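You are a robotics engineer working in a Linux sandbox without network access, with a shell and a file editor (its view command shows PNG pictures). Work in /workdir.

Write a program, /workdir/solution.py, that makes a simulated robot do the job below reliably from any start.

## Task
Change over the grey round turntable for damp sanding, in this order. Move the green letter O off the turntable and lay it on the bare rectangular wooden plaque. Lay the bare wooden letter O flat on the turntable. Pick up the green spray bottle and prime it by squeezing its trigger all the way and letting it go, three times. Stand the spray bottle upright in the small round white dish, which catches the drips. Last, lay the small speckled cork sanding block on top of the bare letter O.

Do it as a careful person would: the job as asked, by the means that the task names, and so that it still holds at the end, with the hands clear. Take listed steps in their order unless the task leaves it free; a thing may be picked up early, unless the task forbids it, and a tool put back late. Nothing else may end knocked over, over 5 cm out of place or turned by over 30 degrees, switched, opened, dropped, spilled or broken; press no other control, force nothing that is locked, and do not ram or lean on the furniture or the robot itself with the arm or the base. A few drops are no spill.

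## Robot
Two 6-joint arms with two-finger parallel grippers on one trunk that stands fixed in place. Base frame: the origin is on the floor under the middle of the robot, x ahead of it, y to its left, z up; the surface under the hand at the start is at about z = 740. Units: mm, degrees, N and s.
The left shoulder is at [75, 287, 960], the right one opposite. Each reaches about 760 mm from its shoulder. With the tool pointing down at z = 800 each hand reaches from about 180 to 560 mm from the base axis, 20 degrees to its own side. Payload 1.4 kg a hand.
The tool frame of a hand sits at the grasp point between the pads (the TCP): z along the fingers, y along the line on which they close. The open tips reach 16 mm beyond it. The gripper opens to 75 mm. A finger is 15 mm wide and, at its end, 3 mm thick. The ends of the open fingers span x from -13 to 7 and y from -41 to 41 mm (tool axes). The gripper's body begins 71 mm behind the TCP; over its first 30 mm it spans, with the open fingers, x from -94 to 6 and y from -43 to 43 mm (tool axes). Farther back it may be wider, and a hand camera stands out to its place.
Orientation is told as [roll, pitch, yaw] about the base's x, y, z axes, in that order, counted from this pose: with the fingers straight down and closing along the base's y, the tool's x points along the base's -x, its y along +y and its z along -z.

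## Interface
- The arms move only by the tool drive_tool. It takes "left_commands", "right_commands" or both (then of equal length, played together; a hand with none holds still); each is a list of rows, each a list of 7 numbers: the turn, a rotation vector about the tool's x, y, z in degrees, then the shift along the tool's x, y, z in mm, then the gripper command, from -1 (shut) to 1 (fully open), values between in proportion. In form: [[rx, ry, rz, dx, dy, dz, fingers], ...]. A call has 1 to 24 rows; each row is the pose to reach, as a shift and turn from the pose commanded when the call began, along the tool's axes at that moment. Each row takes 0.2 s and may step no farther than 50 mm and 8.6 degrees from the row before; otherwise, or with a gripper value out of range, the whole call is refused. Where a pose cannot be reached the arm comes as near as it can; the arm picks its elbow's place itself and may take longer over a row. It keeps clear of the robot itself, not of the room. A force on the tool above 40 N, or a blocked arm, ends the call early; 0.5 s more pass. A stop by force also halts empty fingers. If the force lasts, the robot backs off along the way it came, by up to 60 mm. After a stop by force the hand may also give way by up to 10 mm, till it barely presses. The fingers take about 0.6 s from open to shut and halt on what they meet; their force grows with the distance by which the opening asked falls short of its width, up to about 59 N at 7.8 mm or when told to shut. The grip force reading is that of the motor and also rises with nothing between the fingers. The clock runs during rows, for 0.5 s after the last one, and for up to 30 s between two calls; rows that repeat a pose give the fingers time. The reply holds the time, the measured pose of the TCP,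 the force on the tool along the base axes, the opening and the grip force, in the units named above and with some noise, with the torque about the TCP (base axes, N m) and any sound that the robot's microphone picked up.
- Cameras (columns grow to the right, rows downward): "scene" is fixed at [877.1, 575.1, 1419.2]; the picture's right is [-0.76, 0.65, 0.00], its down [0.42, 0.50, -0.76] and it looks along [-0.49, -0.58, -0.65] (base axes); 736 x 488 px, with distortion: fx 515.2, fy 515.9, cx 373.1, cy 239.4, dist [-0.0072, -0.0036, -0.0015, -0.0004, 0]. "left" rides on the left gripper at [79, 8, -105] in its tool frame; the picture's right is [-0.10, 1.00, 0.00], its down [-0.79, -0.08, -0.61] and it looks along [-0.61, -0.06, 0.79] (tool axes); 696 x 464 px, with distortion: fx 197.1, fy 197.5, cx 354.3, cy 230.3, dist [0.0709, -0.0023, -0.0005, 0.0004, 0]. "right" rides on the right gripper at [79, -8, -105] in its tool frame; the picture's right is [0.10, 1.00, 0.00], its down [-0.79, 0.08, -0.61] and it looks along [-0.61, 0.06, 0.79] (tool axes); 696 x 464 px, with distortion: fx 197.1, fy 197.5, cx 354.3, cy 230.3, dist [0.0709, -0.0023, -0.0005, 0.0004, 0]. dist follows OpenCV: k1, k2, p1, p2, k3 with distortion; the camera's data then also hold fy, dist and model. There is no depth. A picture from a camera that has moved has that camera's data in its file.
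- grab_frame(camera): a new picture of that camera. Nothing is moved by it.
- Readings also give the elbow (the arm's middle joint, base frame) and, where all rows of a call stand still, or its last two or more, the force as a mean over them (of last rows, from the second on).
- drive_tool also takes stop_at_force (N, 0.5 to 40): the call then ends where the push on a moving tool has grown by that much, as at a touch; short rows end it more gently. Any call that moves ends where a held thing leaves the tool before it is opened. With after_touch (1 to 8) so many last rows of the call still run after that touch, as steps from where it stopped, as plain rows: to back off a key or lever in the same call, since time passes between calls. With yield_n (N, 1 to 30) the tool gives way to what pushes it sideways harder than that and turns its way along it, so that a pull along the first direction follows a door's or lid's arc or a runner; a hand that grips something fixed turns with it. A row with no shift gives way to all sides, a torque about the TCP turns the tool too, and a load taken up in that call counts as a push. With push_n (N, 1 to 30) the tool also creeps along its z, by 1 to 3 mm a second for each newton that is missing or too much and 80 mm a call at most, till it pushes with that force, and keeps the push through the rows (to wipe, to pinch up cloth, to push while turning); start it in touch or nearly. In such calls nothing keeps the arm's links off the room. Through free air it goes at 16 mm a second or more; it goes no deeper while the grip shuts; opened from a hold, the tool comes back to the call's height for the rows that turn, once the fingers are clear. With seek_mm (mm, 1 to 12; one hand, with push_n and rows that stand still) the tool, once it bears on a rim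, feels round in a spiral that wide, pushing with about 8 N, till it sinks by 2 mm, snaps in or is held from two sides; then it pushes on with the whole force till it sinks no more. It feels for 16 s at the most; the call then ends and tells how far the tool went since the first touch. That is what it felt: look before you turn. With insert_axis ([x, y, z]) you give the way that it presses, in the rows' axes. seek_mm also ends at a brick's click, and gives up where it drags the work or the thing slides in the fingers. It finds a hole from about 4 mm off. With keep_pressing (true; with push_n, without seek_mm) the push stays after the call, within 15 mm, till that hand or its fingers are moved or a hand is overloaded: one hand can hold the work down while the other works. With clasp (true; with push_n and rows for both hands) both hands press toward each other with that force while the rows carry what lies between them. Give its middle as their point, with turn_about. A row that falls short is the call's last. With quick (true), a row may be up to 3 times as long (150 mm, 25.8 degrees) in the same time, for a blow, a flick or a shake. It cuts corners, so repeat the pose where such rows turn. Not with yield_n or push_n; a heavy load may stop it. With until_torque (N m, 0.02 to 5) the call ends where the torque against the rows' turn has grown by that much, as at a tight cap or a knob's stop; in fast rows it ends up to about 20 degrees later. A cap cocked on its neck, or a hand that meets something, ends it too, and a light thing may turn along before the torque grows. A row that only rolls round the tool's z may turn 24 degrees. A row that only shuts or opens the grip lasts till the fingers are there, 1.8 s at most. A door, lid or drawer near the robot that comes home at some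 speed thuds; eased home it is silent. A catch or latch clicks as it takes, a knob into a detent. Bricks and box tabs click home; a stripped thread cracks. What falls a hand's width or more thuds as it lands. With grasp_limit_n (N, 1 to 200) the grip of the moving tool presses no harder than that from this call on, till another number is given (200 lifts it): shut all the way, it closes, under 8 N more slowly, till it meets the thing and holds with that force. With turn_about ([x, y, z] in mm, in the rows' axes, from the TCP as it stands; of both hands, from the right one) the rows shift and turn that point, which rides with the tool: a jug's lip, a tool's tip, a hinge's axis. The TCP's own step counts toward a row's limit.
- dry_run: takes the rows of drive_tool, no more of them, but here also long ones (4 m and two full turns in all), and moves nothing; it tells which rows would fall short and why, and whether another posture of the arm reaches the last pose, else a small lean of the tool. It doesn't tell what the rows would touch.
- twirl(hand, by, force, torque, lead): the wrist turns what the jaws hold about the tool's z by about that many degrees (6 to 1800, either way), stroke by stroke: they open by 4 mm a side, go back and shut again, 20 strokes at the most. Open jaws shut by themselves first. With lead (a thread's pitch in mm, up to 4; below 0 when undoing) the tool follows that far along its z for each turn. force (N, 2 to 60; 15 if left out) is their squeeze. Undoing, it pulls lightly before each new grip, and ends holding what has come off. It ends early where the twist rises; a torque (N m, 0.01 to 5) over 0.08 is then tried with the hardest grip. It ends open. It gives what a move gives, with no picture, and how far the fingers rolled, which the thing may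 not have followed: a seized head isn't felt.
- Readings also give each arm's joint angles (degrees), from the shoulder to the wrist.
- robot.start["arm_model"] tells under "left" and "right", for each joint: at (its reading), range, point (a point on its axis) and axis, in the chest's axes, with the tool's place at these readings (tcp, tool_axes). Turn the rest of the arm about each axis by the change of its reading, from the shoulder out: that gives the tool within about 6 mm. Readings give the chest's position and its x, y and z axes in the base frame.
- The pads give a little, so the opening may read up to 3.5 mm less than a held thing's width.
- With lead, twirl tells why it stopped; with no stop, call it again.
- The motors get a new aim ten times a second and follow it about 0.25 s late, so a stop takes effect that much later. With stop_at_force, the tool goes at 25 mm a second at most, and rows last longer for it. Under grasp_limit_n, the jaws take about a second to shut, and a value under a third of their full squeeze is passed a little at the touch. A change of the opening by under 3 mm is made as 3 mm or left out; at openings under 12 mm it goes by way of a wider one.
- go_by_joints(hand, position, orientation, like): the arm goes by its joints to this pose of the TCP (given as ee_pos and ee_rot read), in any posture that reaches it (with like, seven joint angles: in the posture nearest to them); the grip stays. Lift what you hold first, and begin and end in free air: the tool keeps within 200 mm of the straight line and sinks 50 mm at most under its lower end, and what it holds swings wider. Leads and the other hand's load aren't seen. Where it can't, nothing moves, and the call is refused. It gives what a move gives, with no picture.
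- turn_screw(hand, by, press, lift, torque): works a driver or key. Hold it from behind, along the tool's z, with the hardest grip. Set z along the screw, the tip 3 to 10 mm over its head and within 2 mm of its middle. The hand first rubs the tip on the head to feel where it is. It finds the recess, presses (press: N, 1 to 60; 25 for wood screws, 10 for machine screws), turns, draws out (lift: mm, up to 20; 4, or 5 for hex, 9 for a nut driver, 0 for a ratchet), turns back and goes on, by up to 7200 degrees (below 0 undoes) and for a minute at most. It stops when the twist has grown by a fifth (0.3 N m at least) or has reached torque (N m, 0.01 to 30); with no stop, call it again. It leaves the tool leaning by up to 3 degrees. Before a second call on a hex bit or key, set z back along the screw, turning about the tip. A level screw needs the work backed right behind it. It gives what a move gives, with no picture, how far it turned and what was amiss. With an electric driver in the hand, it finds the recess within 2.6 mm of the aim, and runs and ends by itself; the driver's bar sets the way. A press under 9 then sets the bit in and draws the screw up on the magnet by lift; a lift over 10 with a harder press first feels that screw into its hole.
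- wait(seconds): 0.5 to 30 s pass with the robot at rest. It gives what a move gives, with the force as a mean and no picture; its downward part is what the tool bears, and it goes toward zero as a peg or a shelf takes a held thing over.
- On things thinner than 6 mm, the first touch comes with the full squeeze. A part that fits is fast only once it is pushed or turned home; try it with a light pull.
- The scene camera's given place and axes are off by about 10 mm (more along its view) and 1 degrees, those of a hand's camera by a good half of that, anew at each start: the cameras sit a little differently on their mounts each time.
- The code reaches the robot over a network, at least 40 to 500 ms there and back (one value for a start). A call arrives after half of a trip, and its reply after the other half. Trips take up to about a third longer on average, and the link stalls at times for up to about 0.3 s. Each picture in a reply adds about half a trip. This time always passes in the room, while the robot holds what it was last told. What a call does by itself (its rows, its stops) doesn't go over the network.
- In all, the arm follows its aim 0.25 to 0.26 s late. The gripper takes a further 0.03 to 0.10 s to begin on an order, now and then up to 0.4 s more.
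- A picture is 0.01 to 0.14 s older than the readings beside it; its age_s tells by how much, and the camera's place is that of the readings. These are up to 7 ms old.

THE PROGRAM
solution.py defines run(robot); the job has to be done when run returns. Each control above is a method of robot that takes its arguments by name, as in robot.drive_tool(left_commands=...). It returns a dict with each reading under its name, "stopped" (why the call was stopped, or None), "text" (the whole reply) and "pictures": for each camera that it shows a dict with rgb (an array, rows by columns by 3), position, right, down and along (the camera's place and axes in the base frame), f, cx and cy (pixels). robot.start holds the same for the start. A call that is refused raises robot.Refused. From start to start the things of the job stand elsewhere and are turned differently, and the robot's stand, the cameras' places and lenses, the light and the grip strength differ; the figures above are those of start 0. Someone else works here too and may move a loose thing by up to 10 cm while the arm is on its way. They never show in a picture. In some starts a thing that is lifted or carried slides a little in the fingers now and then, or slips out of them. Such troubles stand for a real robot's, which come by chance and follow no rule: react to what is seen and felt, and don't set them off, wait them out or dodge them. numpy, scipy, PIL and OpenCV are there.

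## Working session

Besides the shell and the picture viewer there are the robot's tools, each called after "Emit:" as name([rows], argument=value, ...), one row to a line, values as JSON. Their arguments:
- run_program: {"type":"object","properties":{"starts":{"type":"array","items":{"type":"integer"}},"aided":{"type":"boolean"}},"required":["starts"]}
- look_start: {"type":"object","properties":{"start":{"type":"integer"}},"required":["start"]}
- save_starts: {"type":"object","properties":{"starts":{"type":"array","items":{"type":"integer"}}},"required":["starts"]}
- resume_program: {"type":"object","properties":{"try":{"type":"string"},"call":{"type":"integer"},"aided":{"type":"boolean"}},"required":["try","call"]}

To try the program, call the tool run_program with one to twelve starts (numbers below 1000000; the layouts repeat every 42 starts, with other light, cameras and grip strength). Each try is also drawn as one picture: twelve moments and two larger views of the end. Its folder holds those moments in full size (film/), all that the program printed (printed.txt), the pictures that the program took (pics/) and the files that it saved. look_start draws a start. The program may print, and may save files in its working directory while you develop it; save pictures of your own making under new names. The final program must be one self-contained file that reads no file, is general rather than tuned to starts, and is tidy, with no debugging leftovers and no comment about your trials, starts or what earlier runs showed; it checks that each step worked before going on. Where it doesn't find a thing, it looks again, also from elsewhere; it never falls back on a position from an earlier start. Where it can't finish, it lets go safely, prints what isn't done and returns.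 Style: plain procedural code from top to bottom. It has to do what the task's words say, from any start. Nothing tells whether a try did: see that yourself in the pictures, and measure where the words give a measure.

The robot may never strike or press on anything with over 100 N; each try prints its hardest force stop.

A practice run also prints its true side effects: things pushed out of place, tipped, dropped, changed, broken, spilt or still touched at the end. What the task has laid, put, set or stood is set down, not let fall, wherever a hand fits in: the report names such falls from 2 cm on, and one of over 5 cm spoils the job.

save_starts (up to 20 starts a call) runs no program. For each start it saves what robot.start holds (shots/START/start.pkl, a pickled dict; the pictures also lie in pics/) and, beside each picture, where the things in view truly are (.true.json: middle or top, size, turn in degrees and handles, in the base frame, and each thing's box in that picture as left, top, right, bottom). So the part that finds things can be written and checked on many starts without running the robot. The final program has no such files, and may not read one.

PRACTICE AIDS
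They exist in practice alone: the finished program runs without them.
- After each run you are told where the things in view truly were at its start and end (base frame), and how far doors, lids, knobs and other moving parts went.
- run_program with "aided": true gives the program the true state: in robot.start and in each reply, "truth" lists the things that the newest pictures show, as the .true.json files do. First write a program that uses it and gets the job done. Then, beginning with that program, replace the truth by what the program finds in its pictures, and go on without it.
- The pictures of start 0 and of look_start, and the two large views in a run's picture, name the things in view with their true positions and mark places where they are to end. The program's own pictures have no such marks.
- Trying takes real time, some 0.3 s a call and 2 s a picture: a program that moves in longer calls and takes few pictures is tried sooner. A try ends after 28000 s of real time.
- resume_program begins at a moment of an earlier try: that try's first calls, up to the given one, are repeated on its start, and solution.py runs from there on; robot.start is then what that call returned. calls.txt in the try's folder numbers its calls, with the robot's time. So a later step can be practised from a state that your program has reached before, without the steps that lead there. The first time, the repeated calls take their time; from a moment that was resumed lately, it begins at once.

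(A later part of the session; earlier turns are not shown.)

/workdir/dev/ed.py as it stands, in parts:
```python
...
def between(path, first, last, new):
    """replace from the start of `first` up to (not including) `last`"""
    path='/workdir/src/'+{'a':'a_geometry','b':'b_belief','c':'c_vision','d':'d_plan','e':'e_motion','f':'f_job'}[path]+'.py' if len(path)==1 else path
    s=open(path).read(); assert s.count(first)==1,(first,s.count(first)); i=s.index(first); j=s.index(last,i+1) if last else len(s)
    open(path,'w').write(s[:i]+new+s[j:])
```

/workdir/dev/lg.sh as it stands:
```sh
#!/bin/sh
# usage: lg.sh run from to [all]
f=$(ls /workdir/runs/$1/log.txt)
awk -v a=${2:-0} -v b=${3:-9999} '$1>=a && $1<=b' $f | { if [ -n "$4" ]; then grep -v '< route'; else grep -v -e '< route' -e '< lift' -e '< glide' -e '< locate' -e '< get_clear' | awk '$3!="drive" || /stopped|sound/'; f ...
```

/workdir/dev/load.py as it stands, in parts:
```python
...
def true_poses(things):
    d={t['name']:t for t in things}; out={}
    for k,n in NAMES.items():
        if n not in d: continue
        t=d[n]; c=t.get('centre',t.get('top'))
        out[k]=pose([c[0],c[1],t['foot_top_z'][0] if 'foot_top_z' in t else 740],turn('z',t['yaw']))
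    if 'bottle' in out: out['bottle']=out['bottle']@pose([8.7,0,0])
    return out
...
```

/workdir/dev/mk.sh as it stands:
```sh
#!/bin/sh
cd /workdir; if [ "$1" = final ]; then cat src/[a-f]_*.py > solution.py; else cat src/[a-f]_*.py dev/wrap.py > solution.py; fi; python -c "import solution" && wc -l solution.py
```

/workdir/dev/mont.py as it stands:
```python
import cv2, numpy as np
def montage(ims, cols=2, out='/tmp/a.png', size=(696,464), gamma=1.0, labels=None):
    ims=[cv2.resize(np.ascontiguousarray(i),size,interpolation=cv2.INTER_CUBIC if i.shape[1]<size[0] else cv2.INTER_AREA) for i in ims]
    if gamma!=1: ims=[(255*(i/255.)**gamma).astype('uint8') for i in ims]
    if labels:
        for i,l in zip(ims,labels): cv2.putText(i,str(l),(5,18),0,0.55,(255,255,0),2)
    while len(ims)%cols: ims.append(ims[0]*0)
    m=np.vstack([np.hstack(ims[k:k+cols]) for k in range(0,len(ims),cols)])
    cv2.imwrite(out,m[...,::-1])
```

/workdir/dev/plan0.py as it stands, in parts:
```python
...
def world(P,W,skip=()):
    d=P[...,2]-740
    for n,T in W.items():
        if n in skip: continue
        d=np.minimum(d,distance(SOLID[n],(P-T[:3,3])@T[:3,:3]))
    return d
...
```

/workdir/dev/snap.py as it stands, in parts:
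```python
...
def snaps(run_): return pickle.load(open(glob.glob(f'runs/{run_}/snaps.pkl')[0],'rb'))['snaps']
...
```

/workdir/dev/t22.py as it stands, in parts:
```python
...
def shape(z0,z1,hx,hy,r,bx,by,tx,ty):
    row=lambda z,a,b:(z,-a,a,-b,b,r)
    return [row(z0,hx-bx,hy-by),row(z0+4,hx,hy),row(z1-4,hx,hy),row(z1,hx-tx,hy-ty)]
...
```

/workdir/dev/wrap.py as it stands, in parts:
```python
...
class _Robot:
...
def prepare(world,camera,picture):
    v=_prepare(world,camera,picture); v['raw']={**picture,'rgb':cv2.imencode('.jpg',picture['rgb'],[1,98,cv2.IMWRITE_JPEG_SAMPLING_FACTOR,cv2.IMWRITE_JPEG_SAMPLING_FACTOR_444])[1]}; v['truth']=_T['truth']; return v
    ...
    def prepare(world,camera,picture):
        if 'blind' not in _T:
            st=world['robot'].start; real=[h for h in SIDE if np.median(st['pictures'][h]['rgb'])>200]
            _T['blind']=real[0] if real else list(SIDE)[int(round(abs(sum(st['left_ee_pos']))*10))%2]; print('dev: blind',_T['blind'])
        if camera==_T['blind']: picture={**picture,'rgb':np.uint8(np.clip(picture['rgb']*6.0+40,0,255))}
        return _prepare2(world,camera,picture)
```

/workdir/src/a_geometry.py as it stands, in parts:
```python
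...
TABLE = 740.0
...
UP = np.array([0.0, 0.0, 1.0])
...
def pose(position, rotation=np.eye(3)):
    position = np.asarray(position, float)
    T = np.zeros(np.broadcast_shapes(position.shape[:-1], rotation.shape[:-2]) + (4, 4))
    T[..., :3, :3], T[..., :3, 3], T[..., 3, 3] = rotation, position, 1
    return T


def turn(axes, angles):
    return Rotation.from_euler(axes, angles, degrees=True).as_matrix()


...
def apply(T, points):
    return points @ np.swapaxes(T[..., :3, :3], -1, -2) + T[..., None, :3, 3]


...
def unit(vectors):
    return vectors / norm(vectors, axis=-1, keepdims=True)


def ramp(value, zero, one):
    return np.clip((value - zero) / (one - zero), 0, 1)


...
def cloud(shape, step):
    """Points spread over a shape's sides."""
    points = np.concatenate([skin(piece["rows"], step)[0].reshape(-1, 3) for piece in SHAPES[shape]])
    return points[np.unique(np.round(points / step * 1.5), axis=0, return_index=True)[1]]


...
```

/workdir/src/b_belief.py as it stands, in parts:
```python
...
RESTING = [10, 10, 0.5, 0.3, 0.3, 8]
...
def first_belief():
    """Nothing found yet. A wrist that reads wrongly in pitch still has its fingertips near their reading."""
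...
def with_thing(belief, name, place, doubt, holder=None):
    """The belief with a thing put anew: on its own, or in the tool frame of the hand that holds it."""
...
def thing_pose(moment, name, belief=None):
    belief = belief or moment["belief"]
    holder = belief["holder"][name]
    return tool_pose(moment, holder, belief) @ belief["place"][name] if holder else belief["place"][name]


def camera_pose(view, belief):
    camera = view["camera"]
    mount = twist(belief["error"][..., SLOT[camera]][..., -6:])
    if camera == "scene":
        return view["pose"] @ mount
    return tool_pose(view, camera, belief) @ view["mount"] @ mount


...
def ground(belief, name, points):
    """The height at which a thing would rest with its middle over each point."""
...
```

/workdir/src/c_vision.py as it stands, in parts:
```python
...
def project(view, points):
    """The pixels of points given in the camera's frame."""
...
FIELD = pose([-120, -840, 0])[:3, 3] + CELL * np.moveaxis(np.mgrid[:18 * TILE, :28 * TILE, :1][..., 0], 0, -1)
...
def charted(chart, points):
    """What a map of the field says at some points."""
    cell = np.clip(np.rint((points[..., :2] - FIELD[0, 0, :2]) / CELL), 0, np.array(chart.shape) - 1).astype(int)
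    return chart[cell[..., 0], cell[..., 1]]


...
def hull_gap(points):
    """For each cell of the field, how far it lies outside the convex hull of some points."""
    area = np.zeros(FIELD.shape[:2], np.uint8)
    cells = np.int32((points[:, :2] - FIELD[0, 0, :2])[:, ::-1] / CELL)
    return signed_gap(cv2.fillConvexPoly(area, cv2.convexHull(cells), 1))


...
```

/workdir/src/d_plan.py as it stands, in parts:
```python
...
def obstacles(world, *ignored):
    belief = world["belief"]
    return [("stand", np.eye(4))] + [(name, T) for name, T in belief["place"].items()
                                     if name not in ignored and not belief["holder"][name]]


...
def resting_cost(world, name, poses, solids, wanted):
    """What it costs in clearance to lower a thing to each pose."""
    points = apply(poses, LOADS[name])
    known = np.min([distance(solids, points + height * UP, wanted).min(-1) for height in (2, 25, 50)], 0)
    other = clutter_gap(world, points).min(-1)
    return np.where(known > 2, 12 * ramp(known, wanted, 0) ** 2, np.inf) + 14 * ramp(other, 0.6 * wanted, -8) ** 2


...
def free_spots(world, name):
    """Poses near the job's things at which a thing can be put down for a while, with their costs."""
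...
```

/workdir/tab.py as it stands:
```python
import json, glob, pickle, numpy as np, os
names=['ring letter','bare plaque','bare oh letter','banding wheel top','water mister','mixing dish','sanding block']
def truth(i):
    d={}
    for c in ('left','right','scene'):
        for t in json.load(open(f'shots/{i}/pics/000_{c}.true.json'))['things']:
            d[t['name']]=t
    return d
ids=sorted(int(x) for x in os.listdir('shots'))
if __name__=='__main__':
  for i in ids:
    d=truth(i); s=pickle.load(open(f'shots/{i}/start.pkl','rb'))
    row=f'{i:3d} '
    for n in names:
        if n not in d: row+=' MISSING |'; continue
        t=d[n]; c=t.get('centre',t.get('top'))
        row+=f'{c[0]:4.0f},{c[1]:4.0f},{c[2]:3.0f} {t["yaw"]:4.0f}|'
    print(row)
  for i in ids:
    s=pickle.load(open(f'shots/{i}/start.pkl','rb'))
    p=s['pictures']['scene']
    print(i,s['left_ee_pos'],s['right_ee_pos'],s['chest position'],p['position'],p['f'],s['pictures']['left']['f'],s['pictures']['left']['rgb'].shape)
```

```bash
cd /workdir; W=200 dev/lg.sh 067_start4063 250 395; echo ------; W=200 dev/lg.sh 067_start4068 235 305
```

```text
251 420.4 look#71 scene pla gre | tur gre bot bar dis pla blo | (7,-3,0) bot(3,3,0)
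251 420.4 < best_push [green O, plaque] gain -1 left [659.4 79.6 778.3] h-38 t47 seat [8.2 -2.6] -> [-9.5 0.6]
251 420.4 < push_on [green O, plaque] seat [8.2 -2.6]
253 422.0 look#72 scene tur bar | tur gre bot bar dis pla blo | (7,-3,0) bot(3,3,0)
253 422.0 < plan [bare O] cost 8.2 right [334.6 -36.6 764.9] h-36 t42 spot False
256 433.6 < travel [left] [233.6 506.8 1050. ] h50 t20 miss [1.6 -1.1 -1.5]
259 441.8 < travel [right] [334.6 -36.6 824.9] h-36 t42 miss [0.8 1.4 0.8]
262 444.0 look#73 scene bar | tur gre bot bar dis pla blo | (7,-3,0) bot(2,2,0)
265 446.8 look#74 scene bar | tur gre bot bar dis pla blo | (7,-3,0) bot(2,2,0)
265 446.8 < home_in [right] miss [0. 0.3 0.1] 0.3deg
271 455.3 look#75 scene bar | tur gre bot bar dis pla blo | (7,-3,0) bar(-1,-1,0 t1/1) bot(2,3,0)
271 455.3 < pick [right, bare O]
273 461.9 < travel [right] [634.2 -97.7 883. ] h11 t42 miss [0.3 0. -0.5]
275 463.0 look#76 scene bar tur | tur gre bot bar pla blo | (7,-2,-0) bar(1,0,-4 t3/2) pla(0,-3,-1)
277 464.5 look#77 scene tur | tur gre bot bar pla blo | (7,-2,-0) bar(-0,0,-4 t3/2) pla(0,-3,-1) bot(3,1,0)
280 467.4 look#78 scene bar tur | tur gre bot bar pla blo | (7,-3,-0) bar(-1,-0,-2 t2/1) bot(3,2,0)
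280 467.4 < home_in [right] miss [-0.4 -0.4 -3.4] 1.2deg
288 477.6 look#79 scene bar | tur gre bot bar pla blo | (7,-3,0) bar(0,-4,1) bot(3,2,0)
288 477.6 < set_down [right, bare O, turntable] True
290 479.8 look#80 scene tur bar | tur gre bot bar pla blo | (7,-3,0) bar(-0,-4,1) bot(3,2,0)
292 481.9 look#81 scene dis? bot | tur gre bot bar pla blo | (7,-3,0) bar(-0,-4,1) bot(3,2,0)
292 481.9 < plan [bottle] cost 20.9 left [720.2 299. 950.4] h2 t60 spot [330. -120. 740.]
295 493.8 < travel [right] [233.6 -506.8 1050. ] h-50 t20 miss [-0.5 0.5 -4.2]
298 501.3 < travel [left] [652.8 296.6 989.4] h2 t60 miss [-1.3 3. -0.5]
301 503.5 look#82 left bot | gre bot | (7,-3,0) bar(-0,-3,1) bot(3,2,0)
304 508.2 look#83 left bot? | gre | (7,-3,0) bar(-0,-3,1) bot(3,2,0)
304 508.2 < home_in [left] miss [0.8 -1.6 -2.6] 0.2deg
318 523.6 look#84 scene bot | tur gre bot bar dis pla blo | (7,-3,0) bar(-0,-3,1) bot(2,0,1 t0/0)
318 523.6 < pick [left, bottle]
353 552.0 < travel [left] [330.9 -116.7 1010.2] h-90 t60 miss [-1.3 -0. 0.6]
355 553.0 look#85 scene bot | tur gre bot bar dis pla blo | (7,-4,0) bot(0,-2,7 t1/1)
357 554.5 look#86 scene | tur gre bot bar dis pla blo | (7,-4,0) bot(0,-2,7 t1/1)
360 557.5 look#87 scene bot | tur gre bot bar dis pla blo | (7,-4,0) bot(1,-3,7 t1/0)
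360 557.5 < home_in [left] miss [-0.1 -1.1 0.1] 0.3deg
368 569.2 look#88 left bot | bot | (7,-5,0)
368 569.2 < set_down [left, bottle] True
371 573.4 look#89 scene bot | tur gre bot bar dis pla blo | (7,-3,0) bar(-0,-3,0)
371 573.4 < plan [bottle] cost 9.2 right [335.6 -118. 953. ] h88 t45 spot False
374 584.8 < travel [left] [233.6 506.8 1050. ] h50 t20 miss [-0.4 -0.1 -1.3]
377 594.9 < travel [right] [334. -173. 1008.2] h88 t45 miss [-1.6 0.3 -1.5]
380 597.1 look#90 scene bot | tur gre bot bar dis pla blo | (7,-3,0) bar(-0,-3,0)
383 600.0 look#91 scene bot | tur gre bot bar dis pla blo | (7,-3,0) bar(-0,-3,0)
383 600.0 < home_in [right] miss [0.5 -0.3 -0.3] 0.3deg
388 608.1 look#92 scene bot | tur gre bot bar dis pla blo | (7,-3,0) bot(-1,1,1 t1/2)
388 608.1 < pick [right, bottle]
390 613.5 drive r 24 [378.6 -88.1 1036.8] w 0.0 f 36.2 [0.4 0.4 0.7] stopped in row 15 (right hand): the held thing left the tool; the comm 
390 613.5 !! travel RuntimeError(the bottle slipped out of the right hand)
392 614.6 look#93 scene bot? | tur gre bar dis pla blo | (7,-5,0) dis(0,3,-1) bot(181,-352,830 t95/0)
395 623.2 < travel [left] [315.5 42. 1019.6] h-34 t31 miss [1.8 0.7 -2.4]
------
236 419.2 look#74 right bot | bot dis blo | (0,-5,-1) blo(1,3,1) bot(4,2,-0 t3/4)
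236 419.2 < home_in [right] miss [-0.1 -0. 1. ] 0.3deg
239 427.4 < squeeze_trigger [right] True
243 433.9 < squeeze_trigger [right] True
247 440.4 < squeeze_trigger [right] True
250 444.1 look#75 right bot | bot dis | JUMP [bot] (0,-5,-1) blo(1,3,1) bot(4,4,-0 t8/7)
250 444.1 < set_down [left, bottle, dish] False
252 451.9 < travel [right] [266.8 -473.6 1050. ] h-40 t20 miss [-0.3 0.5 0.5]
266 465.2 < travel [left] [449.7 -193.9 1006.7] h-59 t61 miss [0.6 -0.1 -0.7]
268 466.4 look#76 scene bot? | tur gre bar dis pla blo | (0,-5,0) bot(4,2,0 t1/0)
270 468.4 look#77 scene | tur gre bar dis pla blo | (0,-5,-0) blo(1,3,1) bot(4,2,0 t1/1)
276 474.1 look#78 scene bot? | tur gre bar dis pla blo | (0,-5,0) bot(2,2,0 t0/1)
276 474.1 < home_in [left] miss [0.2 0. 0. ] 1.1deg
291 491.3 look#79 scene bot? | tur gre bar dis pla blo | (0,-5,0) bot(183,193,811 t85/0)
291 491.3 < set_down [left, bottle] True
293 493.8 look#80 scene bot? | tur gre bar dis pla blo | (0,-5,0) bot(184,192,811 t85/0)
295 498.8 < travel [right] [344.4 -316.1 1018.3] h-6 t32 miss [-0.1 -1. -0.9]
297 500.0 look#81 right bot? | tur gre bar dis pla | (-0,-5,-0) blo(1,3,1)
299 504.2 < travel [right] [282.5 -312.1 1015.2] h11 t31 miss [-0.2 0.3 -0.1]
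301 505.4 look#82 right bot? | tur gre dis pla blo | (-1,-5,-0) blo(2,3,1)
304 518.5 < travel [left] [233.6 506.8 1050. ] h50 t20 miss [0.4 0.4 -3.6]
```

```bash
cd /workdir; W=200 dev/lg.sh 067_start4068 252 293 all; ls runs/067_start4068/pics | sed -n '150,166p' | tr '\n' ' '; python - <<'E'
import sys,glob; sys.path.insert(0,'dev')
from mont import *
fs=[f for f in sorted(glob.glob('runs/067_start4068/pics/*.png')) if 250<=int(f.split('/')[-1][:3])<=293]
print(fs)
montage([cv2.imread(f)[...,::-1] for f in fs[:6]],cols=2,labels=[f[-14:] for f in fs],out='/tmp/a.png')
E
```

```text
252 451.9 drive r 24 [268.1 -474. 1051.4] w 75.0 f 0.0 [-1.4 1.2 -3.3] 
252 451.9 < travel [right] [266.8 -473.6 1050. ] h-40 t20 miss [-0.3 0.5 0.5]
266 465.2 < travel [left] [449.7 -193.9 1006.7] h-59 t61 miss [0.6 -0.1 -0.7]
268 466.4 look#76 scene bot? | tur gre bar dis pla blo | (0,-5,0) bot(4,2,0 t1/0)
270 468.4 look#77 scene | tur gre bar dis pla blo | (0,-5,-0) blo(1,3,1) bot(4,2,0 t1/1)
270 468.4 < locate []
274 472.9 < glide [left] miss [0. -0.5 0.2] 0.5deg
276 474.1 look#78 scene bot? | tur gre bar dis pla blo | (0,-5,0) bot(2,2,0 t0/1)
276 474.1 < home_in [left] miss [0.2 0. 0. ] 1.1deg
284 482.5 < glide [left] miss [-0.3 -2.4 2.3] 0.7deg
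285 483.5 < glide [left] miss [1.7 0.7 0.5] 0.6deg
286 485.4 drive l 6 [440.9 -204.3 945.8] w 23.8 f 57.1 [-1.3 1.4 5.3] 
286 485.4 < glide [left] miss [-0.8 -2.6 9.5] 0.8deg
287 486.5 drive l 2 [441.4 -203.5 947.2] w 23.8 f 57.4 [1.7 -1.2 1.7] 
288 487.8 drive l 2 [441.5 -203.8 947.7] w 63.8 f 0.0 [0.9 -1.5 0.6] 
289 490.1 drive l 8 [442. -203.2 1005.4] w 63.8 f 0.0 [4.5 -4. -1.3] 
289 490.1 < glide [left] miss [0.1 1. -2.2] 0.2deg
291 491.3 look#79 scene bot? | tur gre bar dis pla blo | (0,-5,0) bot(183,193,811 t85/0)
291 491.3 < set_down [left, bottle] True
291 491.3 < get_clear []
293 493.8 look#80 scene bot? | tur gre bar dis pla blo | (0,-5,0) bot(184,192,811 t85/0)
371_scene.png 373_scene.json 373_scene.png 378_right.json 378_right.png 382_right.json 382_right.png 386_scene.json 386_scene.png 391_right.json 391_right.png 395_right.json 395_right.png 400_scene.json 400_scene.png 405_right.json 405_right.png ['runs/067_start4068/pics/257_scene.png', 'runs/067_start4068/pics/263_right.png', 'runs/067_start4068/pics/266_right.png', 'runs/067_start4068/pics/281_right.png']
```

View /tmp/a.png

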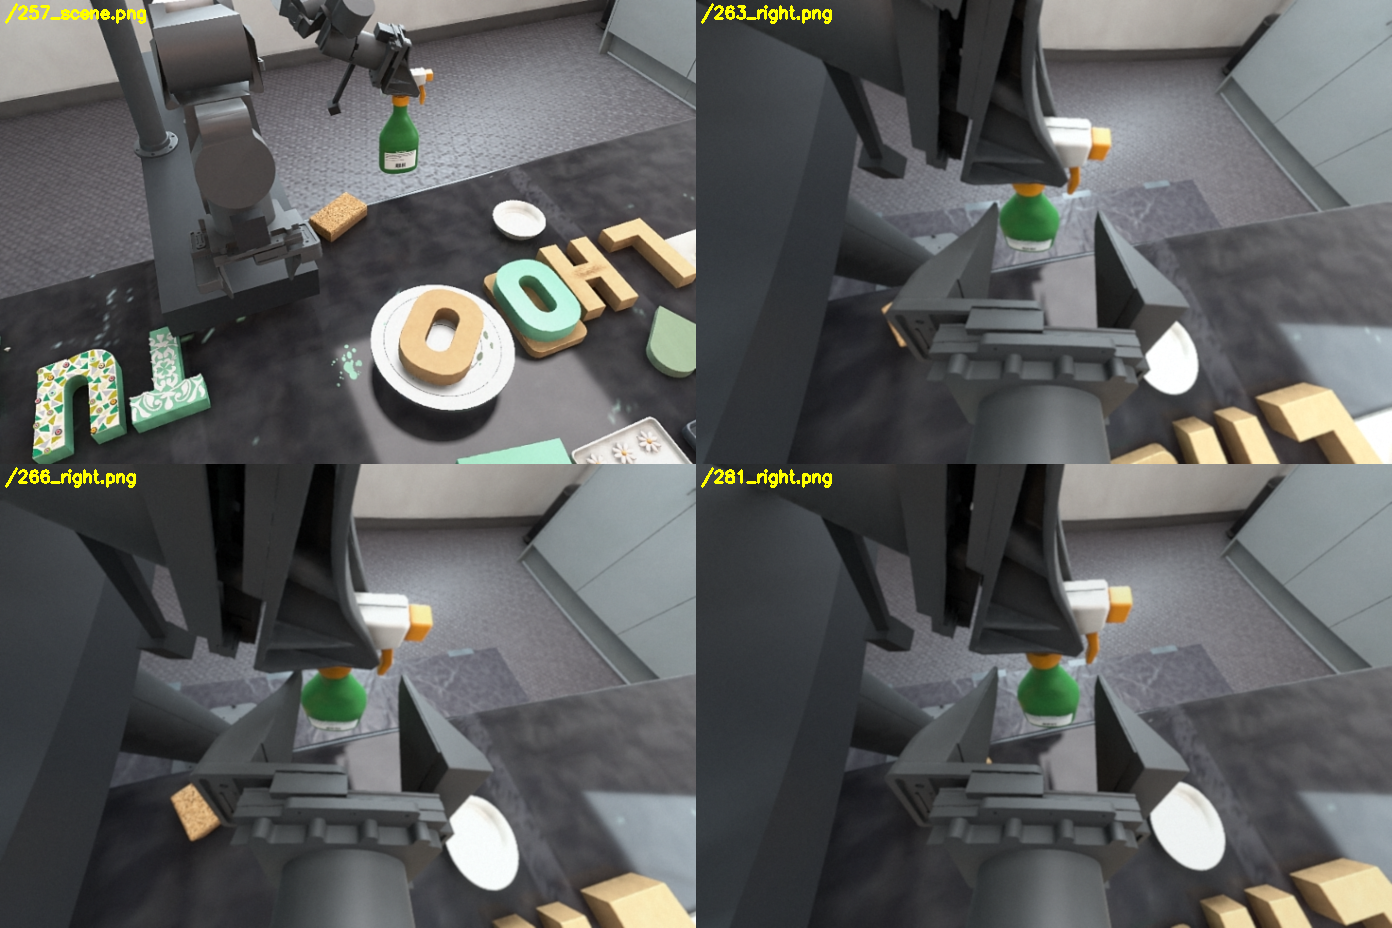

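```bash
cd /workdir; cat > dev/t67.py <<'E'
import sys; sys.path.insert(0,'dev')
from load import *
import json
# table frame from the turntable; draw candidate edge
S=pickle.load(open('runs/067_start4068/snaps.pkl','rb'))
sn=[s for s in S['snaps'] if s['camera']=='scene'][3]
pic={**sn['pic'],'rgb':cv2.imdecode(sn['pic']['rgb'],1)}
w=sn['world']; v=_=prepare(w,'scene',pic); b=sn['after']; cam=camera_pose(v,b)
im=cv2.resize(pic['rgb'],None,fx=2,fy=2)
c=b['place']['turntable'][:3,3]; print(c)
for d,col in ((370,(255,0,0)),(390,(0,255,0)),(410,(0,0,255))):
    P=np.array([[x,c[1]+d,TABLE] for x in range(150,900,15)])
    for p in project(v,apply(inv(cam),P)): cv2.circle(im,tuple(np.int32((p+.5)*2)),2,col,-1)
m=S['maps']; firm=(m['off table']<-25)&(m['off table']>-31)
for p in project(v,apply(inv(cam),FIELD[firm]+TABLE*UP)): cv2.circle(im,tuple(int(x) for x in (p+.5)*2),1,(255,255,0),-1)
cv2.imwrite('/tmp/a.png',im[...,::-1])
E
python dev/t67.py; ls shots | wc -l; python - <<'E'
import json
d=json.load(open('/workdir/shots/4063/pics/000_scene.true.json')); print(str(d)[:900])
E
```

```text
[ 309.8 -591.3  740. ]
88
{'time_s': 0.0, 'things': [{'name': 'ring letter', 'centre': [637.0, -98.0, 813.0], 'size': [110.0, 150.0, 31.0], 'yaw': -29.0, 'tilt': 0, 'foot_top_z': [798.0, 829.0], 'box': [501, 312, 603, 403]}, {'name': 'bare plaque', 'centre': [711.0, 35.0, 749.0], 'size': [170.0, 110.0, 18.0], 'yaw': -28.0, 'tilt': 0, 'foot_top_z': [740.0, 758.0], 'box': [542, 288, 660, 380]}, {'name': 'bare oh letter', 'centre': [308.0, -64.0, 755.0], 'size': [110.0, 150.0, 31.0], 'yaw': -125.0, 'tilt': 0, 'foot_top_z': [740.0, 771.0], 'box': [309, 272, 392, 350]}, {'name': 'banding wheel top', 'top': [636.0, -127.0, 798.0], 'size': [152.0, 152.0], 'yaw': -135.0}, {'name': 'water mister',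 'centre': [524.0, 112.0, 852.0], 'size': [99.0, 52.0, 225.0], 'yaw': -45.0, 'tilt': 0, 'foot_top_z': [740.0, 965.0], 'box': [480, 162, 535, 295]}, {'name': 'small spray bottle trigger', 'centre': [503.0, 134.0, 920.0], 'handles'
```

View /tmp/a.png

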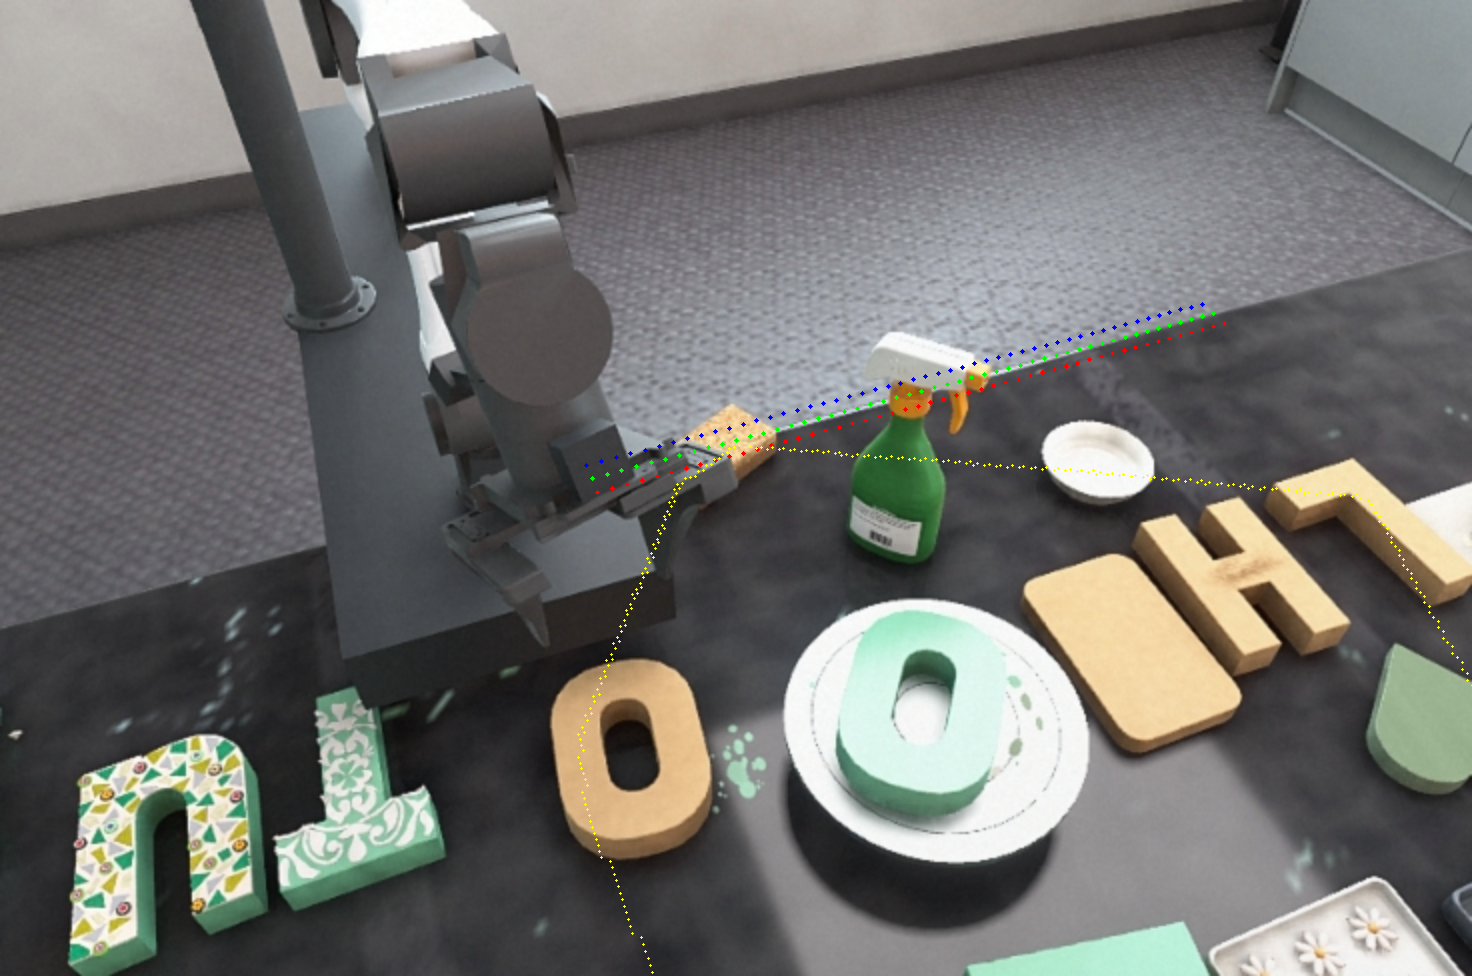

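```bash
cd /workdir; cat > dev/t68.py <<'E'
import sys; sys.path.insert(0,'dev')
from load import *
import json
seen=set()
for d in sorted(glob.glob('shots/*'),key=lambda d:int(d[6:])):
    st=int(d[6:])
    if st%42 in seen: continue
    things={}
    for f in glob.glob(d+'/pics/000_*.true.json'):
        for t in json.load(open(f))['things']: things[t['name']]=t
    wheel=things.get('banding wheel') or things.get('banding wheel top')
    if 'banding wheel top' not in things and wheel: things['banding wheel top']={**wheel,'name':'banding wheel top'}
    P=true_poses(things.values())
    if len(P)<7: continue
    seen.add(st%42); P['turntable'][2,3]=TABLE
    out=turn('z',wheel['yaw']-90)[:,0]     # towards the edge
    def inside(p): return 390-(p[...,:2]-P['turntable'][:2,3])@out[:2]
    b=first_belief()
    for n,T in P.items(): b=with_thing(b,n,T,RESTING)
    w={'belief':b}; feet=[]
    for name,T in P.items(): feet+=[p for p in apply(T,cloud(name,6)) if p[2]<T[2,3]+1<TABLE+20]
    w['clutter gap']=np.full(FIELD.shape[:2],200.); w['outside']=hull_gap(np.array([T[:3,3] for T in P.values()]))
    w['off table']=hull_gap(np.vstack([feet,feet+250*unit(np.array(feet)*[1,1,0])]))
    r=[]
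    for n in ('bottle','bare O','block'):
        poses,c=free_spots(w,n); r.append(int(inside(poses[:,:3,3]).min()))
    print(st%42,'yaw',wheel['yaw'],'feet',int(inside(np.array(feet)).min()),'middles',int(min(inside(T[:3,3]) for T in P.values())),'spots',r,'own',[int(charted(w['off table'],P[n][:3,3])) for n in ('bottle','bare O','block','green O')])
E
python dev/t68.py
```

```text
0 yaw -135.0 feet 16 middles 68 spots [40, 61, 37] own [-133, -64, -62, -242]
1 yaw -90.0 feet 5 middles 43 spots [80, 85, 43] own [-136, -118, -42, -320]
2 yaw -135.0 feet -8 middles 40 spots [61, 61, 37] own [-31, -76, -42, -266]
3 yaw -135.0 feet 30 middles 53 spots [53, 61, 61] own [-29, -67, -174, -162]
5 yaw -135.0 feet 60 middles 86 spots [83, 86, 86] own [-34, -69, -60, -265]
6 yaw -90.0 feet 12 middles 35 spots [30, 35, 70] own [-32, -64, -137, -295]
7 yaw -135.0 feet -4 middles 18 spots [18, 37, 61] own [-30, -86, -122, -262]
8 yaw -90.0 feet 0 middles 32 spots [20, 50, 50] own [-35, -78, -133, -244]
9 yaw -135.0 feet 49 middles 83 spots [104, 111, 86] own [-62, -86, -51, -257]
10 yaw -135.0 feet 32 middles 66 spots [61, 61, 86] own [-35, -69, -116, -237]
11 yaw -135.0 feet -2 middles 55 spots [61, 61, 37] own [-57, -67, -42, -152]
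12 yaw -90.0 feet 37 middles 74 spots [70, 100, 100] own [-46, -82, -152, -221]
13 yaw -90.0 feet 32 middles 106 spots [100, 65, 65] own [-149, -65, -85, -156]
14 yaw -135.0 feet 25 middles 62 spots [62, 62, 87] own [-42, -79, -42, -255]
15 yaw -135.0 feet -8 middles 23 spots [40, 37, 12] own [-200, -64, -37, -229]
16 yaw -90.0 feet 5 middles 41 spots [30, 35, 35] own [-42, -112, -62, -326]
17 yaw -135.0 feet 23 middles 57 spots [61, 61, 58] own [-44, -65, -37, -192]
18 yaw -135.0 feet 66 middles 108 spots [104, 111, 86] own [-76, -81, -64, -210]
19 yaw -135.0 feet 27 middles 73 spots [83, 111, 61] own [-117, -72, -38, -265]
20 yaw -135.0 feet 32 middles 80 spots [83, 86, 61] own [-48, -66, -52, -247]
21 yaw -90.0 feet 7 middles 57 spots [90, 115, 68] own [-178, -68, -64, -157]
22 yaw -135.0 feet 34 middles 71 spots [61, 61, 86] own [-43, -68, -167, -227]
23 yaw -135.0 feet 35 middles 68 spots [62, 62, 62] own [-34, -67, -177, -177]
25 yaw -90.0 feet 21 middles 58 spots [58, 70, 70] own [-46, -67, -103, -265]
26 yaw -90.0 feet 113 middles 151 spots [150, 184, 150] own [-124, -76, -46, -244]
27 yaw -135.0 feet -5 middles 28 spots [19, 37, 37] own [-188, -76, -42, -260]
29 yaw -135.0 feet 25 middles 59 spots [61, 61, 61] own [-202, -64, -132, -164]
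30 yaw -135.0 feet 42 middles 76 spots [83, 136, 111] own [-78, -71, -126, -224]
31 yaw -135.0 feet -9 middles 44 spots [62, 62, 13] own [-126, -66, -53, -152]
32 yaw -90.0 feet 4 middles 45 spots [40, 65, 30] own [-38, -62, -62, -306]
33 yaw -90.0 feet 23 middles 60 spots [60, 149, 80] own [-45, -72, -100, -244]
34 yaw -135.0 feet 12 middles 48 spots [40, 61, 37] own [-40, -82, -41, -156]
35 yaw -90.0 feet 16 middles 52 spots [50, 50, 50] own [-46, -78, -40, -309]
36 yaw -180.0 feet -21 middles 29 spots [40, 80, 10] own [-137, -67, -40, -267]
37 yaw -135.0 feet 48 middles 104 spots [97, 86, 86] own [-81, -62, -111, -162]
38 yaw -135.0 feet 8 middles 45 spots [45, 37, 61] own [-37, -82, -122, -211]
39 yaw -90.0 feet 34 middles 91 spots [100, 170, 65] own [-156, -64, -62, -255]
40 yaw -90.0 feet 0 middles 34 spots [60, 80, 80] own [-49, -64, -54, -270]
41 yaw -90.0 feet 33 middles 58 spots [60, 149, 115] own [-34, -67, -86, -203]
4 yaw -135.0 feet 36 middles 73 spots [62, 62, 87] own [-42, -74, -48, -235]
24 yaw -135.0 feet 65 middles 102 spots [102, 111, 111] own [-44, -65, -145, -257]
```

```bash
cd /workdir; python - <<'E'
import sys; sys.path.insert(0,'dev')
from ed import *
between('d','def free_spots(world, name):','def spots_out_of_the_way','''def free_spots(world, name):
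    """Poses near the job's things at which a thing can be put down for a while, with their costs."""
    step, margin, headings = (6, 200, np.arange(0, 360, 30)) if name == "bottle" else (7, 60, np.arange(0, 180, 22.5))
    places = FIELD[::step, ::step][world["outside"][::step, ::step] < margin] + TABLE * UP
    here = thing_pose(world, name)[None, :3, 3] * [1, 1, 0]
    places = np.vstack([places, here + ground(world["belief"], name, here) * UP])
    places = places[charted(world["off table"], places) < -25]
    poses = pose(places[:, None], turn("z", headings))
    cost = resting_cost(world, name, poses, obstacles(world, name), 30) + 6 * ramp(poses[..., 0, 3], 260, 200)
    cost += 2 * ramp(charted(world["off table"], places), -55, -25)[:, None]
    if name == "green O" and places[-1, 2] > TABLE + 40:
        cost[-1] = 0
    return poses[cost < 6], cost[cost < 6]


''')
E
python dev/t68.py | awk '{print $1, $8,$9,$10,$11}' | tr '\n' ';'; diff src_v11/d_plan.py src/d_plan.py
```

```text
0 spots [40, 61, 37];1 spots [80, 85, 43];2 spots [61, 61, 37];3 spots [53, 61, 61];5 spots [83, 86, 86];6 spots [30, 35, 70];7 spots [18, 37, 86];8 spots [20, 50, 50];9 spots [104, 111, 86];10 spots [61, 61, 86];11 spots [61, 86, 37];12 spots [70, 100, 100];13 spots [100, 65, 65];14 spots [62, 62, 87];15 spots [40, 37, 12];16 spots [30, 35, 35];17 spots [61, 61, 58];18 spots [104, 111, 86];19 spots [83, 111, 61];20 spots [83, 86, 61];21 spots [90, 115, 68];22 spots [61, 61, 86];23 spots [62, 62, 62];25 spots [58, 70, 70];26 spots [150, 184, 150];27 spots [40, 37, 37];29 spots [61, 61, 61];30 spots [83, 136, 111];31 spots [62, 62, 13];32 spots [40, 65, 30];33 spots [60, 150, 80];34 spots [40, 61, 37];35 spots [50, 50, 50];36 spots [70, 80, 10];37 spots [97, 86, 86];38 spots [45, 37,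 61];39 spots [100, 170, 65];40 spots [60, 80, 80];41 spots [90, 149, 115];4 spots [62, 62, 87];24 spots [102, 111, 111];13a14
> BLIND = 8  # what it costs to use a hand whose camera shows nothing
199,200c200
<     firm = (world["outside"] < margin) & (world["off table"] < -25)
<     places = FIELD[::step, ::step][firm[::step, ::step]] + TABLE * UP
---
>     places = FIELD[::step, ::step][world["outside"][::step, ::step] < margin] + TABLE * UP
202a203
>     places = places[charted(world["off table"], places) < -25]
204a206
>     cost += 2 * ramp(charted(world["off table"], places), -55, -25)[:, None]
224c226,227
<     return holding_cost(world, hand, ends[0], grasps, OPENINGS[name] - 10, obstacles(world, name)) + ends[1]
---
>     cost = holding_cost(world, hand, ends[0], grasps, OPENINGS[name] - 10, obstacles(world, name))
>     return cost + ends[1] + BLIND * (hand in world["blind"])
329c332
<     return total.min((1, 2)), poses[place], SQUEEZES[squeeze]
---
>     return total.min((1, 2)) + 5 * BLIND * (OTHER[holder] in world["blind"]), poses[place], SQUEEZES[squeeze]
```

```bash
cd /workdir; dev/mk.sh
```

```text
2109 solution.py
```

Emit:
run_program(starts=[4068,4063,4038,4047], aided=true)

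```text
start 4068: the program ran to its end; ended at 586 s after 357 calls; force stops 0; side effects: none; picture: runs/068_start4068/film.png
truly, at the start (base frame, mm): ring letter middle [299.0, -587.0, 813.0], turned -38.0 degrees; bare plaque middle [510.0, -560.0, 749.0], turned -90.0 degrees; bare oh letter middle [98.0, -514.0, 755.0], turned 173.0 degrees; banding wheel top top [310.0, -590.0, 798.0], turned 180.0 degrees; water mister middle [390.0, -383.0, 852.0], turned 128.0 degrees; small spray bottle trigger middle [409.0, -407.0, 920.0], turned to -0.0 degrees (shut 0.0, open 20.0); mixing dish middle [603.0, -374.0, 754.0], turned -4.0 degrees; sanding block middle [268.0, -229.0, 755.0], turned -153.0 degrees; banding wheel head middle [310.0, -590.0, 792.0], turned to -0.0 degrees (shut 0.0, open 360.0); banding wheel middle [310.0, -590.0, 762.0], turned -180.0 degrees; bare aitch letter middle [635.0, -540.0, 755.0], turned 177.0 degrees; plain mint letter middle [320.0, -805.0, 755.0], turned -100.0 degrees
truly, at the end (base frame, mm): ring letter middle [510.0, -560.0, 773.0], turned 0.0 degrees; bare plaque middle [510.0, -560.0, 749.0], turned -90.0 degrees; bare oh letter middle [310.0, -587.0, 813.0], turned 135.0 degrees; water mister middle [613.0, -374.0, 862.0], turned 148.0 degrees; small spray bottle trigger middle [641.0, -386.0, 930.0], turned to -0.0 degrees (shut 0.0, open 20.0); mixing dish middle [603.0, -374.0, 754.0], turned -4.0 degrees; sanding block middle [311.0, -589.0, 844.0], turned -137.0 degrees; banding wheel head middle [310.0, -590.0, 792.0], turned to -0.3 degrees (shut 0.0, open 360.0); plain mint letter middle [320.0, -805.0, 755.0], turned -100.0 degrees; stencilled tee letter middle [-101.0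, -465.0, 755.0], turned 180.0 degrees
truly, parts that move: small spray bottle trigger turns from 0 (shut) to 20 (open) degrees: -0 at the start, -0 to 20 on the way, -0 at the end; banding wheel head turns from 0 (shut) to 360 (open) degrees: -0 at the start, -1.7 to 0.1 on the way, -0.3 at the end
dev: blind left
The left camera does not show the fingers.
Trouble: the bottle has to be held in another way
The turntable is changed over.

start 4063: the program ran to its end; ended at 831 s after 545 calls; force stops 0; side effects: none; picture: runs/068_start4063/film.png
truly, at the start (base frame, mm): ring letter middle [637.0, -98.0, 813.0], turned -29.0 degrees; bare plaque middle [711.0, 35.0, 749.0], turned -28.0 degrees; bare oh letter middle [308.0, -64.0, 755.0], turned -125.0 degrees; banding wheel top top [636.0, -127.0, 798.0], turned -135.0 degrees; water mister middle [524.0, 112.0, 852.0], turned -45.0 degrees; small spray bottle trigger middle [503.0, 134.0, 920.0], turned to -0.0 degrees (shut 0.0, open 20.0); mixing dish middle [568.0, 231.0, 754.0], turned 5.0 degrees; sanding block middle [375.0, 100.0, 755.0], turned -170.0 degrees; jar lid middle [355.0, -589.0, 819.0], turned 160.0 degrees; mosaic letter middle [170.0, -421.0, 755.0], turned -135.0 degrees; stencilled tee letter middle [257.0, -330.0, 755.0], turned -135.0 degrees; sage paint jar middle [355.0, -589.0, 782.0], turned 160.0 degrees; tub lid middle [117.0, -596.0, 789.0], turned 171.0 degrees; black paintbrush middle [298.0, -753.0, 829.0], turned -174.0 degrees; grey paintbrush middle [492.0, -497.0, 746.0], turned -57.0 degrees; crumpled glove middle [458.0, -613.0, 746.0]
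truly, at the end (base frame, mm): ring letter middle [705.0, 32.0, 773.0], turned -119.0 degrees; bare plaque middle [713.0, 35.0, 749.0], turned -28.0 degrees; bare oh letter middle [636.0, -128.0, 813.0], turned -73.0 degrees; banding wheel top top [636.0, -127.0, 798.0], turned -132.0 degrees; water mister middle [577.0, 233.0, 861.0], turned 180.0 degrees; small spray bottle trigger middle [607.0, 235.0, 929.0], turned to -0.0 degrees (shut 0.0, open 20.0); mixing dish middle [568.0, 231.0, 754.0], turned 6.0 degrees; sanding block middle [646.0, -126.0, 844.0], turned -169.0 degrees; jar lid middle [355.0, -589.0, 819.0], turned 160.0 degrees; tub lid middle [117.0, -596.0, 789.0], turned 171.0 degrees; sage paint jar middle [355.0, -589.0, 782.0], turned 160.0 degrees; mosaic letter middle [170.0, -421.0, 755.0], turned -135.0 degrees; filler tub middle [117.0, -596.0, 765.0], turned 171.0 degrees; black paintbrush middle [298.0, -753.0, 829.0], turned -174.0 degrees; stencilled tee letter middle [257.0, -330.0, 755.0], turned -135.0 degrees; jar lid middle [149.0, -739.0, 805.0], turned -142.0 degrees
truly, parts that move: small spray bottle trigger turns from 0 (shut) to 20 (open) degrees: -0 at the start, -0 to 20 on the way, -0 at the end; banding wheel head turns from 0 (shut) to 360 (open) degrees: -0 at the start, -4 to 2.5 on the way, 2.5 at the end
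dev: blind right
The right camera does not show the fingers.
Trouble: the green O slipped out of the right hand
Trouble: the green O is not where it was
Trouble: the bottle has to be held in another way
The turntable is changed over.

start 4038: the program ran to its end; ended at 953 s after 412 calls; force stops 0; side effects: mister tipped; mister on the floor; picture: runs/068_start4038/film.png
truly, at the start (base frame, mm): ring letter middle [678.0, -59.0, 813.0], turned -116.0 degrees; bare plaque middle [627.0, 120.0, 749.0], turned 6.0 degrees; bare oh letter middle [491.0, -260.0, 755.0], turned -157.0 degrees; banding wheel top top [690.0, -40.0, 798.0], turned -90.0 degrees; water mister middle [335.0, 61.0, 852.0], turned 87.0 degrees; small spray bottle trigger middle [333.0, 31.0, 920.0], turned to -0.0 degrees (shut 0.0, open 20.0); mixing dish middle [346.0, 192.0, 754.0], turned -104.0 degrees; sanding block middle [482.0, -34.0, 755.0], turned -154.0 degrees
truly, at the end (base frame, mm): ring letter middle [632.0, 126.0, 773.0], turned -84.0 degrees; bare plaque middle [629.0, 119.0, 749.0], turned 6.0 degrees; bare oh letter middle [671.0, -59.0, 813.0], turned -87.0 degrees; banding wheel top top [690.0, -40.0, 798.0], turned -85.0 degrees; mixing dish middle [346.0, 192.0, 754.0], turned -104.0 degrees; sanding block middle [482.0, -34.0, 755.0], turned -154.0 degrees; stencilled serif letter middle [463.0, -743.0, 755.0], turned -90.0 degrees; mosaic letter middle [568.0, -577.0, 755.0], turned -90.0 degrees
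truly, parts that move: small spray bottle trigger turns from 0 (shut) to 20 (open) degrees: -0 at the start, -0 to 20 on the way, -0 at the end; banding wheel head turns from 0 (shut) to 360 (open) degrees: -0 at the start, -3.9 to 4.6 on the way, 4.5 at the end
dev: blind right
The right camera does not show the fingers.
Trouble: the bottle has to be held in another way
Trouble: the bottle slipped out of the right hand
Trouble: lost sight of the bottle
Trouble: lost sight of the bottle
Trouble: lost sight of the bottle
Trouble: lost sight of the bottle
Trouble: lost sight of the bottle
Not done: stand the bottle in the dish; lay the block on the bare O; check that all of it holds

start 4047: the program ran to its end; ended at 914 s after 593 calls; force stops 0; side effects: sanding block on the floor; sanding block was dropped, not set down; picture: runs/068_start4047/film.png
truly, at the start (base frame, mm): ring letter middle [549.0, -184.0, 813.0], turned -163.0 degrees; bare plaque middle [675.0, -66.0, 749.0], turned 121.0 degrees; bare oh letter middle [238.0, -168.0, 755.0], turned 38.0 degrees; banding wheel top top [566.0, -198.0, 798.0], turned -135.0 degrees; water mister middle [416.0, -90.0, 852.0], turned 84.0 degrees; small spray bottle trigger middle [413.0, -121.0, 920.0], turned to -0.0 degrees (shut 0.0, open 20.0); mixing dish middle [610.0, 287.0, 754.0], turned 172.0 degrees; sanding block middle [321.0, 75.0, 755.0], turned -133.0 degrees; stencilled tee letter middle [187.0, -400.0, 755.0], turned -135.0 degrees; banding wheel head middle [566.0, -198.0, 792.0], turned to -0.0 degrees (shut 0.0, open 360.0); banding wheel middle [566.0, -198.0, 762.0], turned -135.0 degrees; mosaic letter middle [100.0, -492.0, 755.0], turned -135.0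 degrees
truly, at the end (base frame, mm): ring letter middle [678.0, -54.0, 773.0], turned -143.0 degrees; bare plaque middle [675.0, -67.0, 749.0], turned 121.0 degrees; bare oh letter middle [557.0, -208.0, 813.0], turned -128.0 degrees; banding wheel top top [566.0, -198.0, 798.0], turned -130.0 degrees; water mister middle [620.0, 287.0, 862.0], turned -177.0 degrees; small spray bottle trigger middle [650.0, 289.0, 930.0], turned to -0.0 degrees (shut 0.0, open 20.0); mixing dish middle [612.0, 287.0, 754.0], turned 172.0 degrees; jar lid middle [284.0, -659.0, 819.0], turned 160.0 degrees; stencilled tee letter middle [187.0, -400.0, 755.0], turned -135.0 degrees; sage paint jar middle [284.0, -659.0, 782.0], turned 160.0 degrees; mosaic letter middle [100.0, -492.0, 755.0], turned -135.0 degrees; tub lid middle [46.0, -667.0, 789.0], turned 171.0 degrees; grey paintbrush middle [421.0, -567.0, 746.0], turned -57.0 degrees; filler tub middle [46.0, -667.0, 765.0], turned 171.0 degrees; black paintbrush middle [227.0, -824.0, 829.0], turned -174.0 degrees; crumpled glove middle [387.0, -684.0, 746.0]
truly, parts that move: small spray bottle trigger turns from 0 (shut) to 20 (open) degrees: -0 at the start, -0 to 20 on the way, -0 at the end; banding wheel head turns from 0 (shut) to 360 (open) degrees: -0 at the start, -0 to 4.8 on the way, 4.7 at the end; glue gun trigger turns from 0 (shut) to 22 (open) degrees: -0 at the start, -0 to -0 on the way, -0 at the end
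dev: blind right
The right camera does not show the fingers.
Trouble: the bottle has to be held in another way
Trouble: the fingers did not get down round the block
Trouble: the fingers did not get down round the block
Trouble: the fingers did not get down round the block
Trouble: the fingers did not get down round the block
Trouble: lost sight of the block
Trouble: lost sight of the block
Trouble: lost sight of the block
Not done: lay the block on the bare O; check that all of it holds
```

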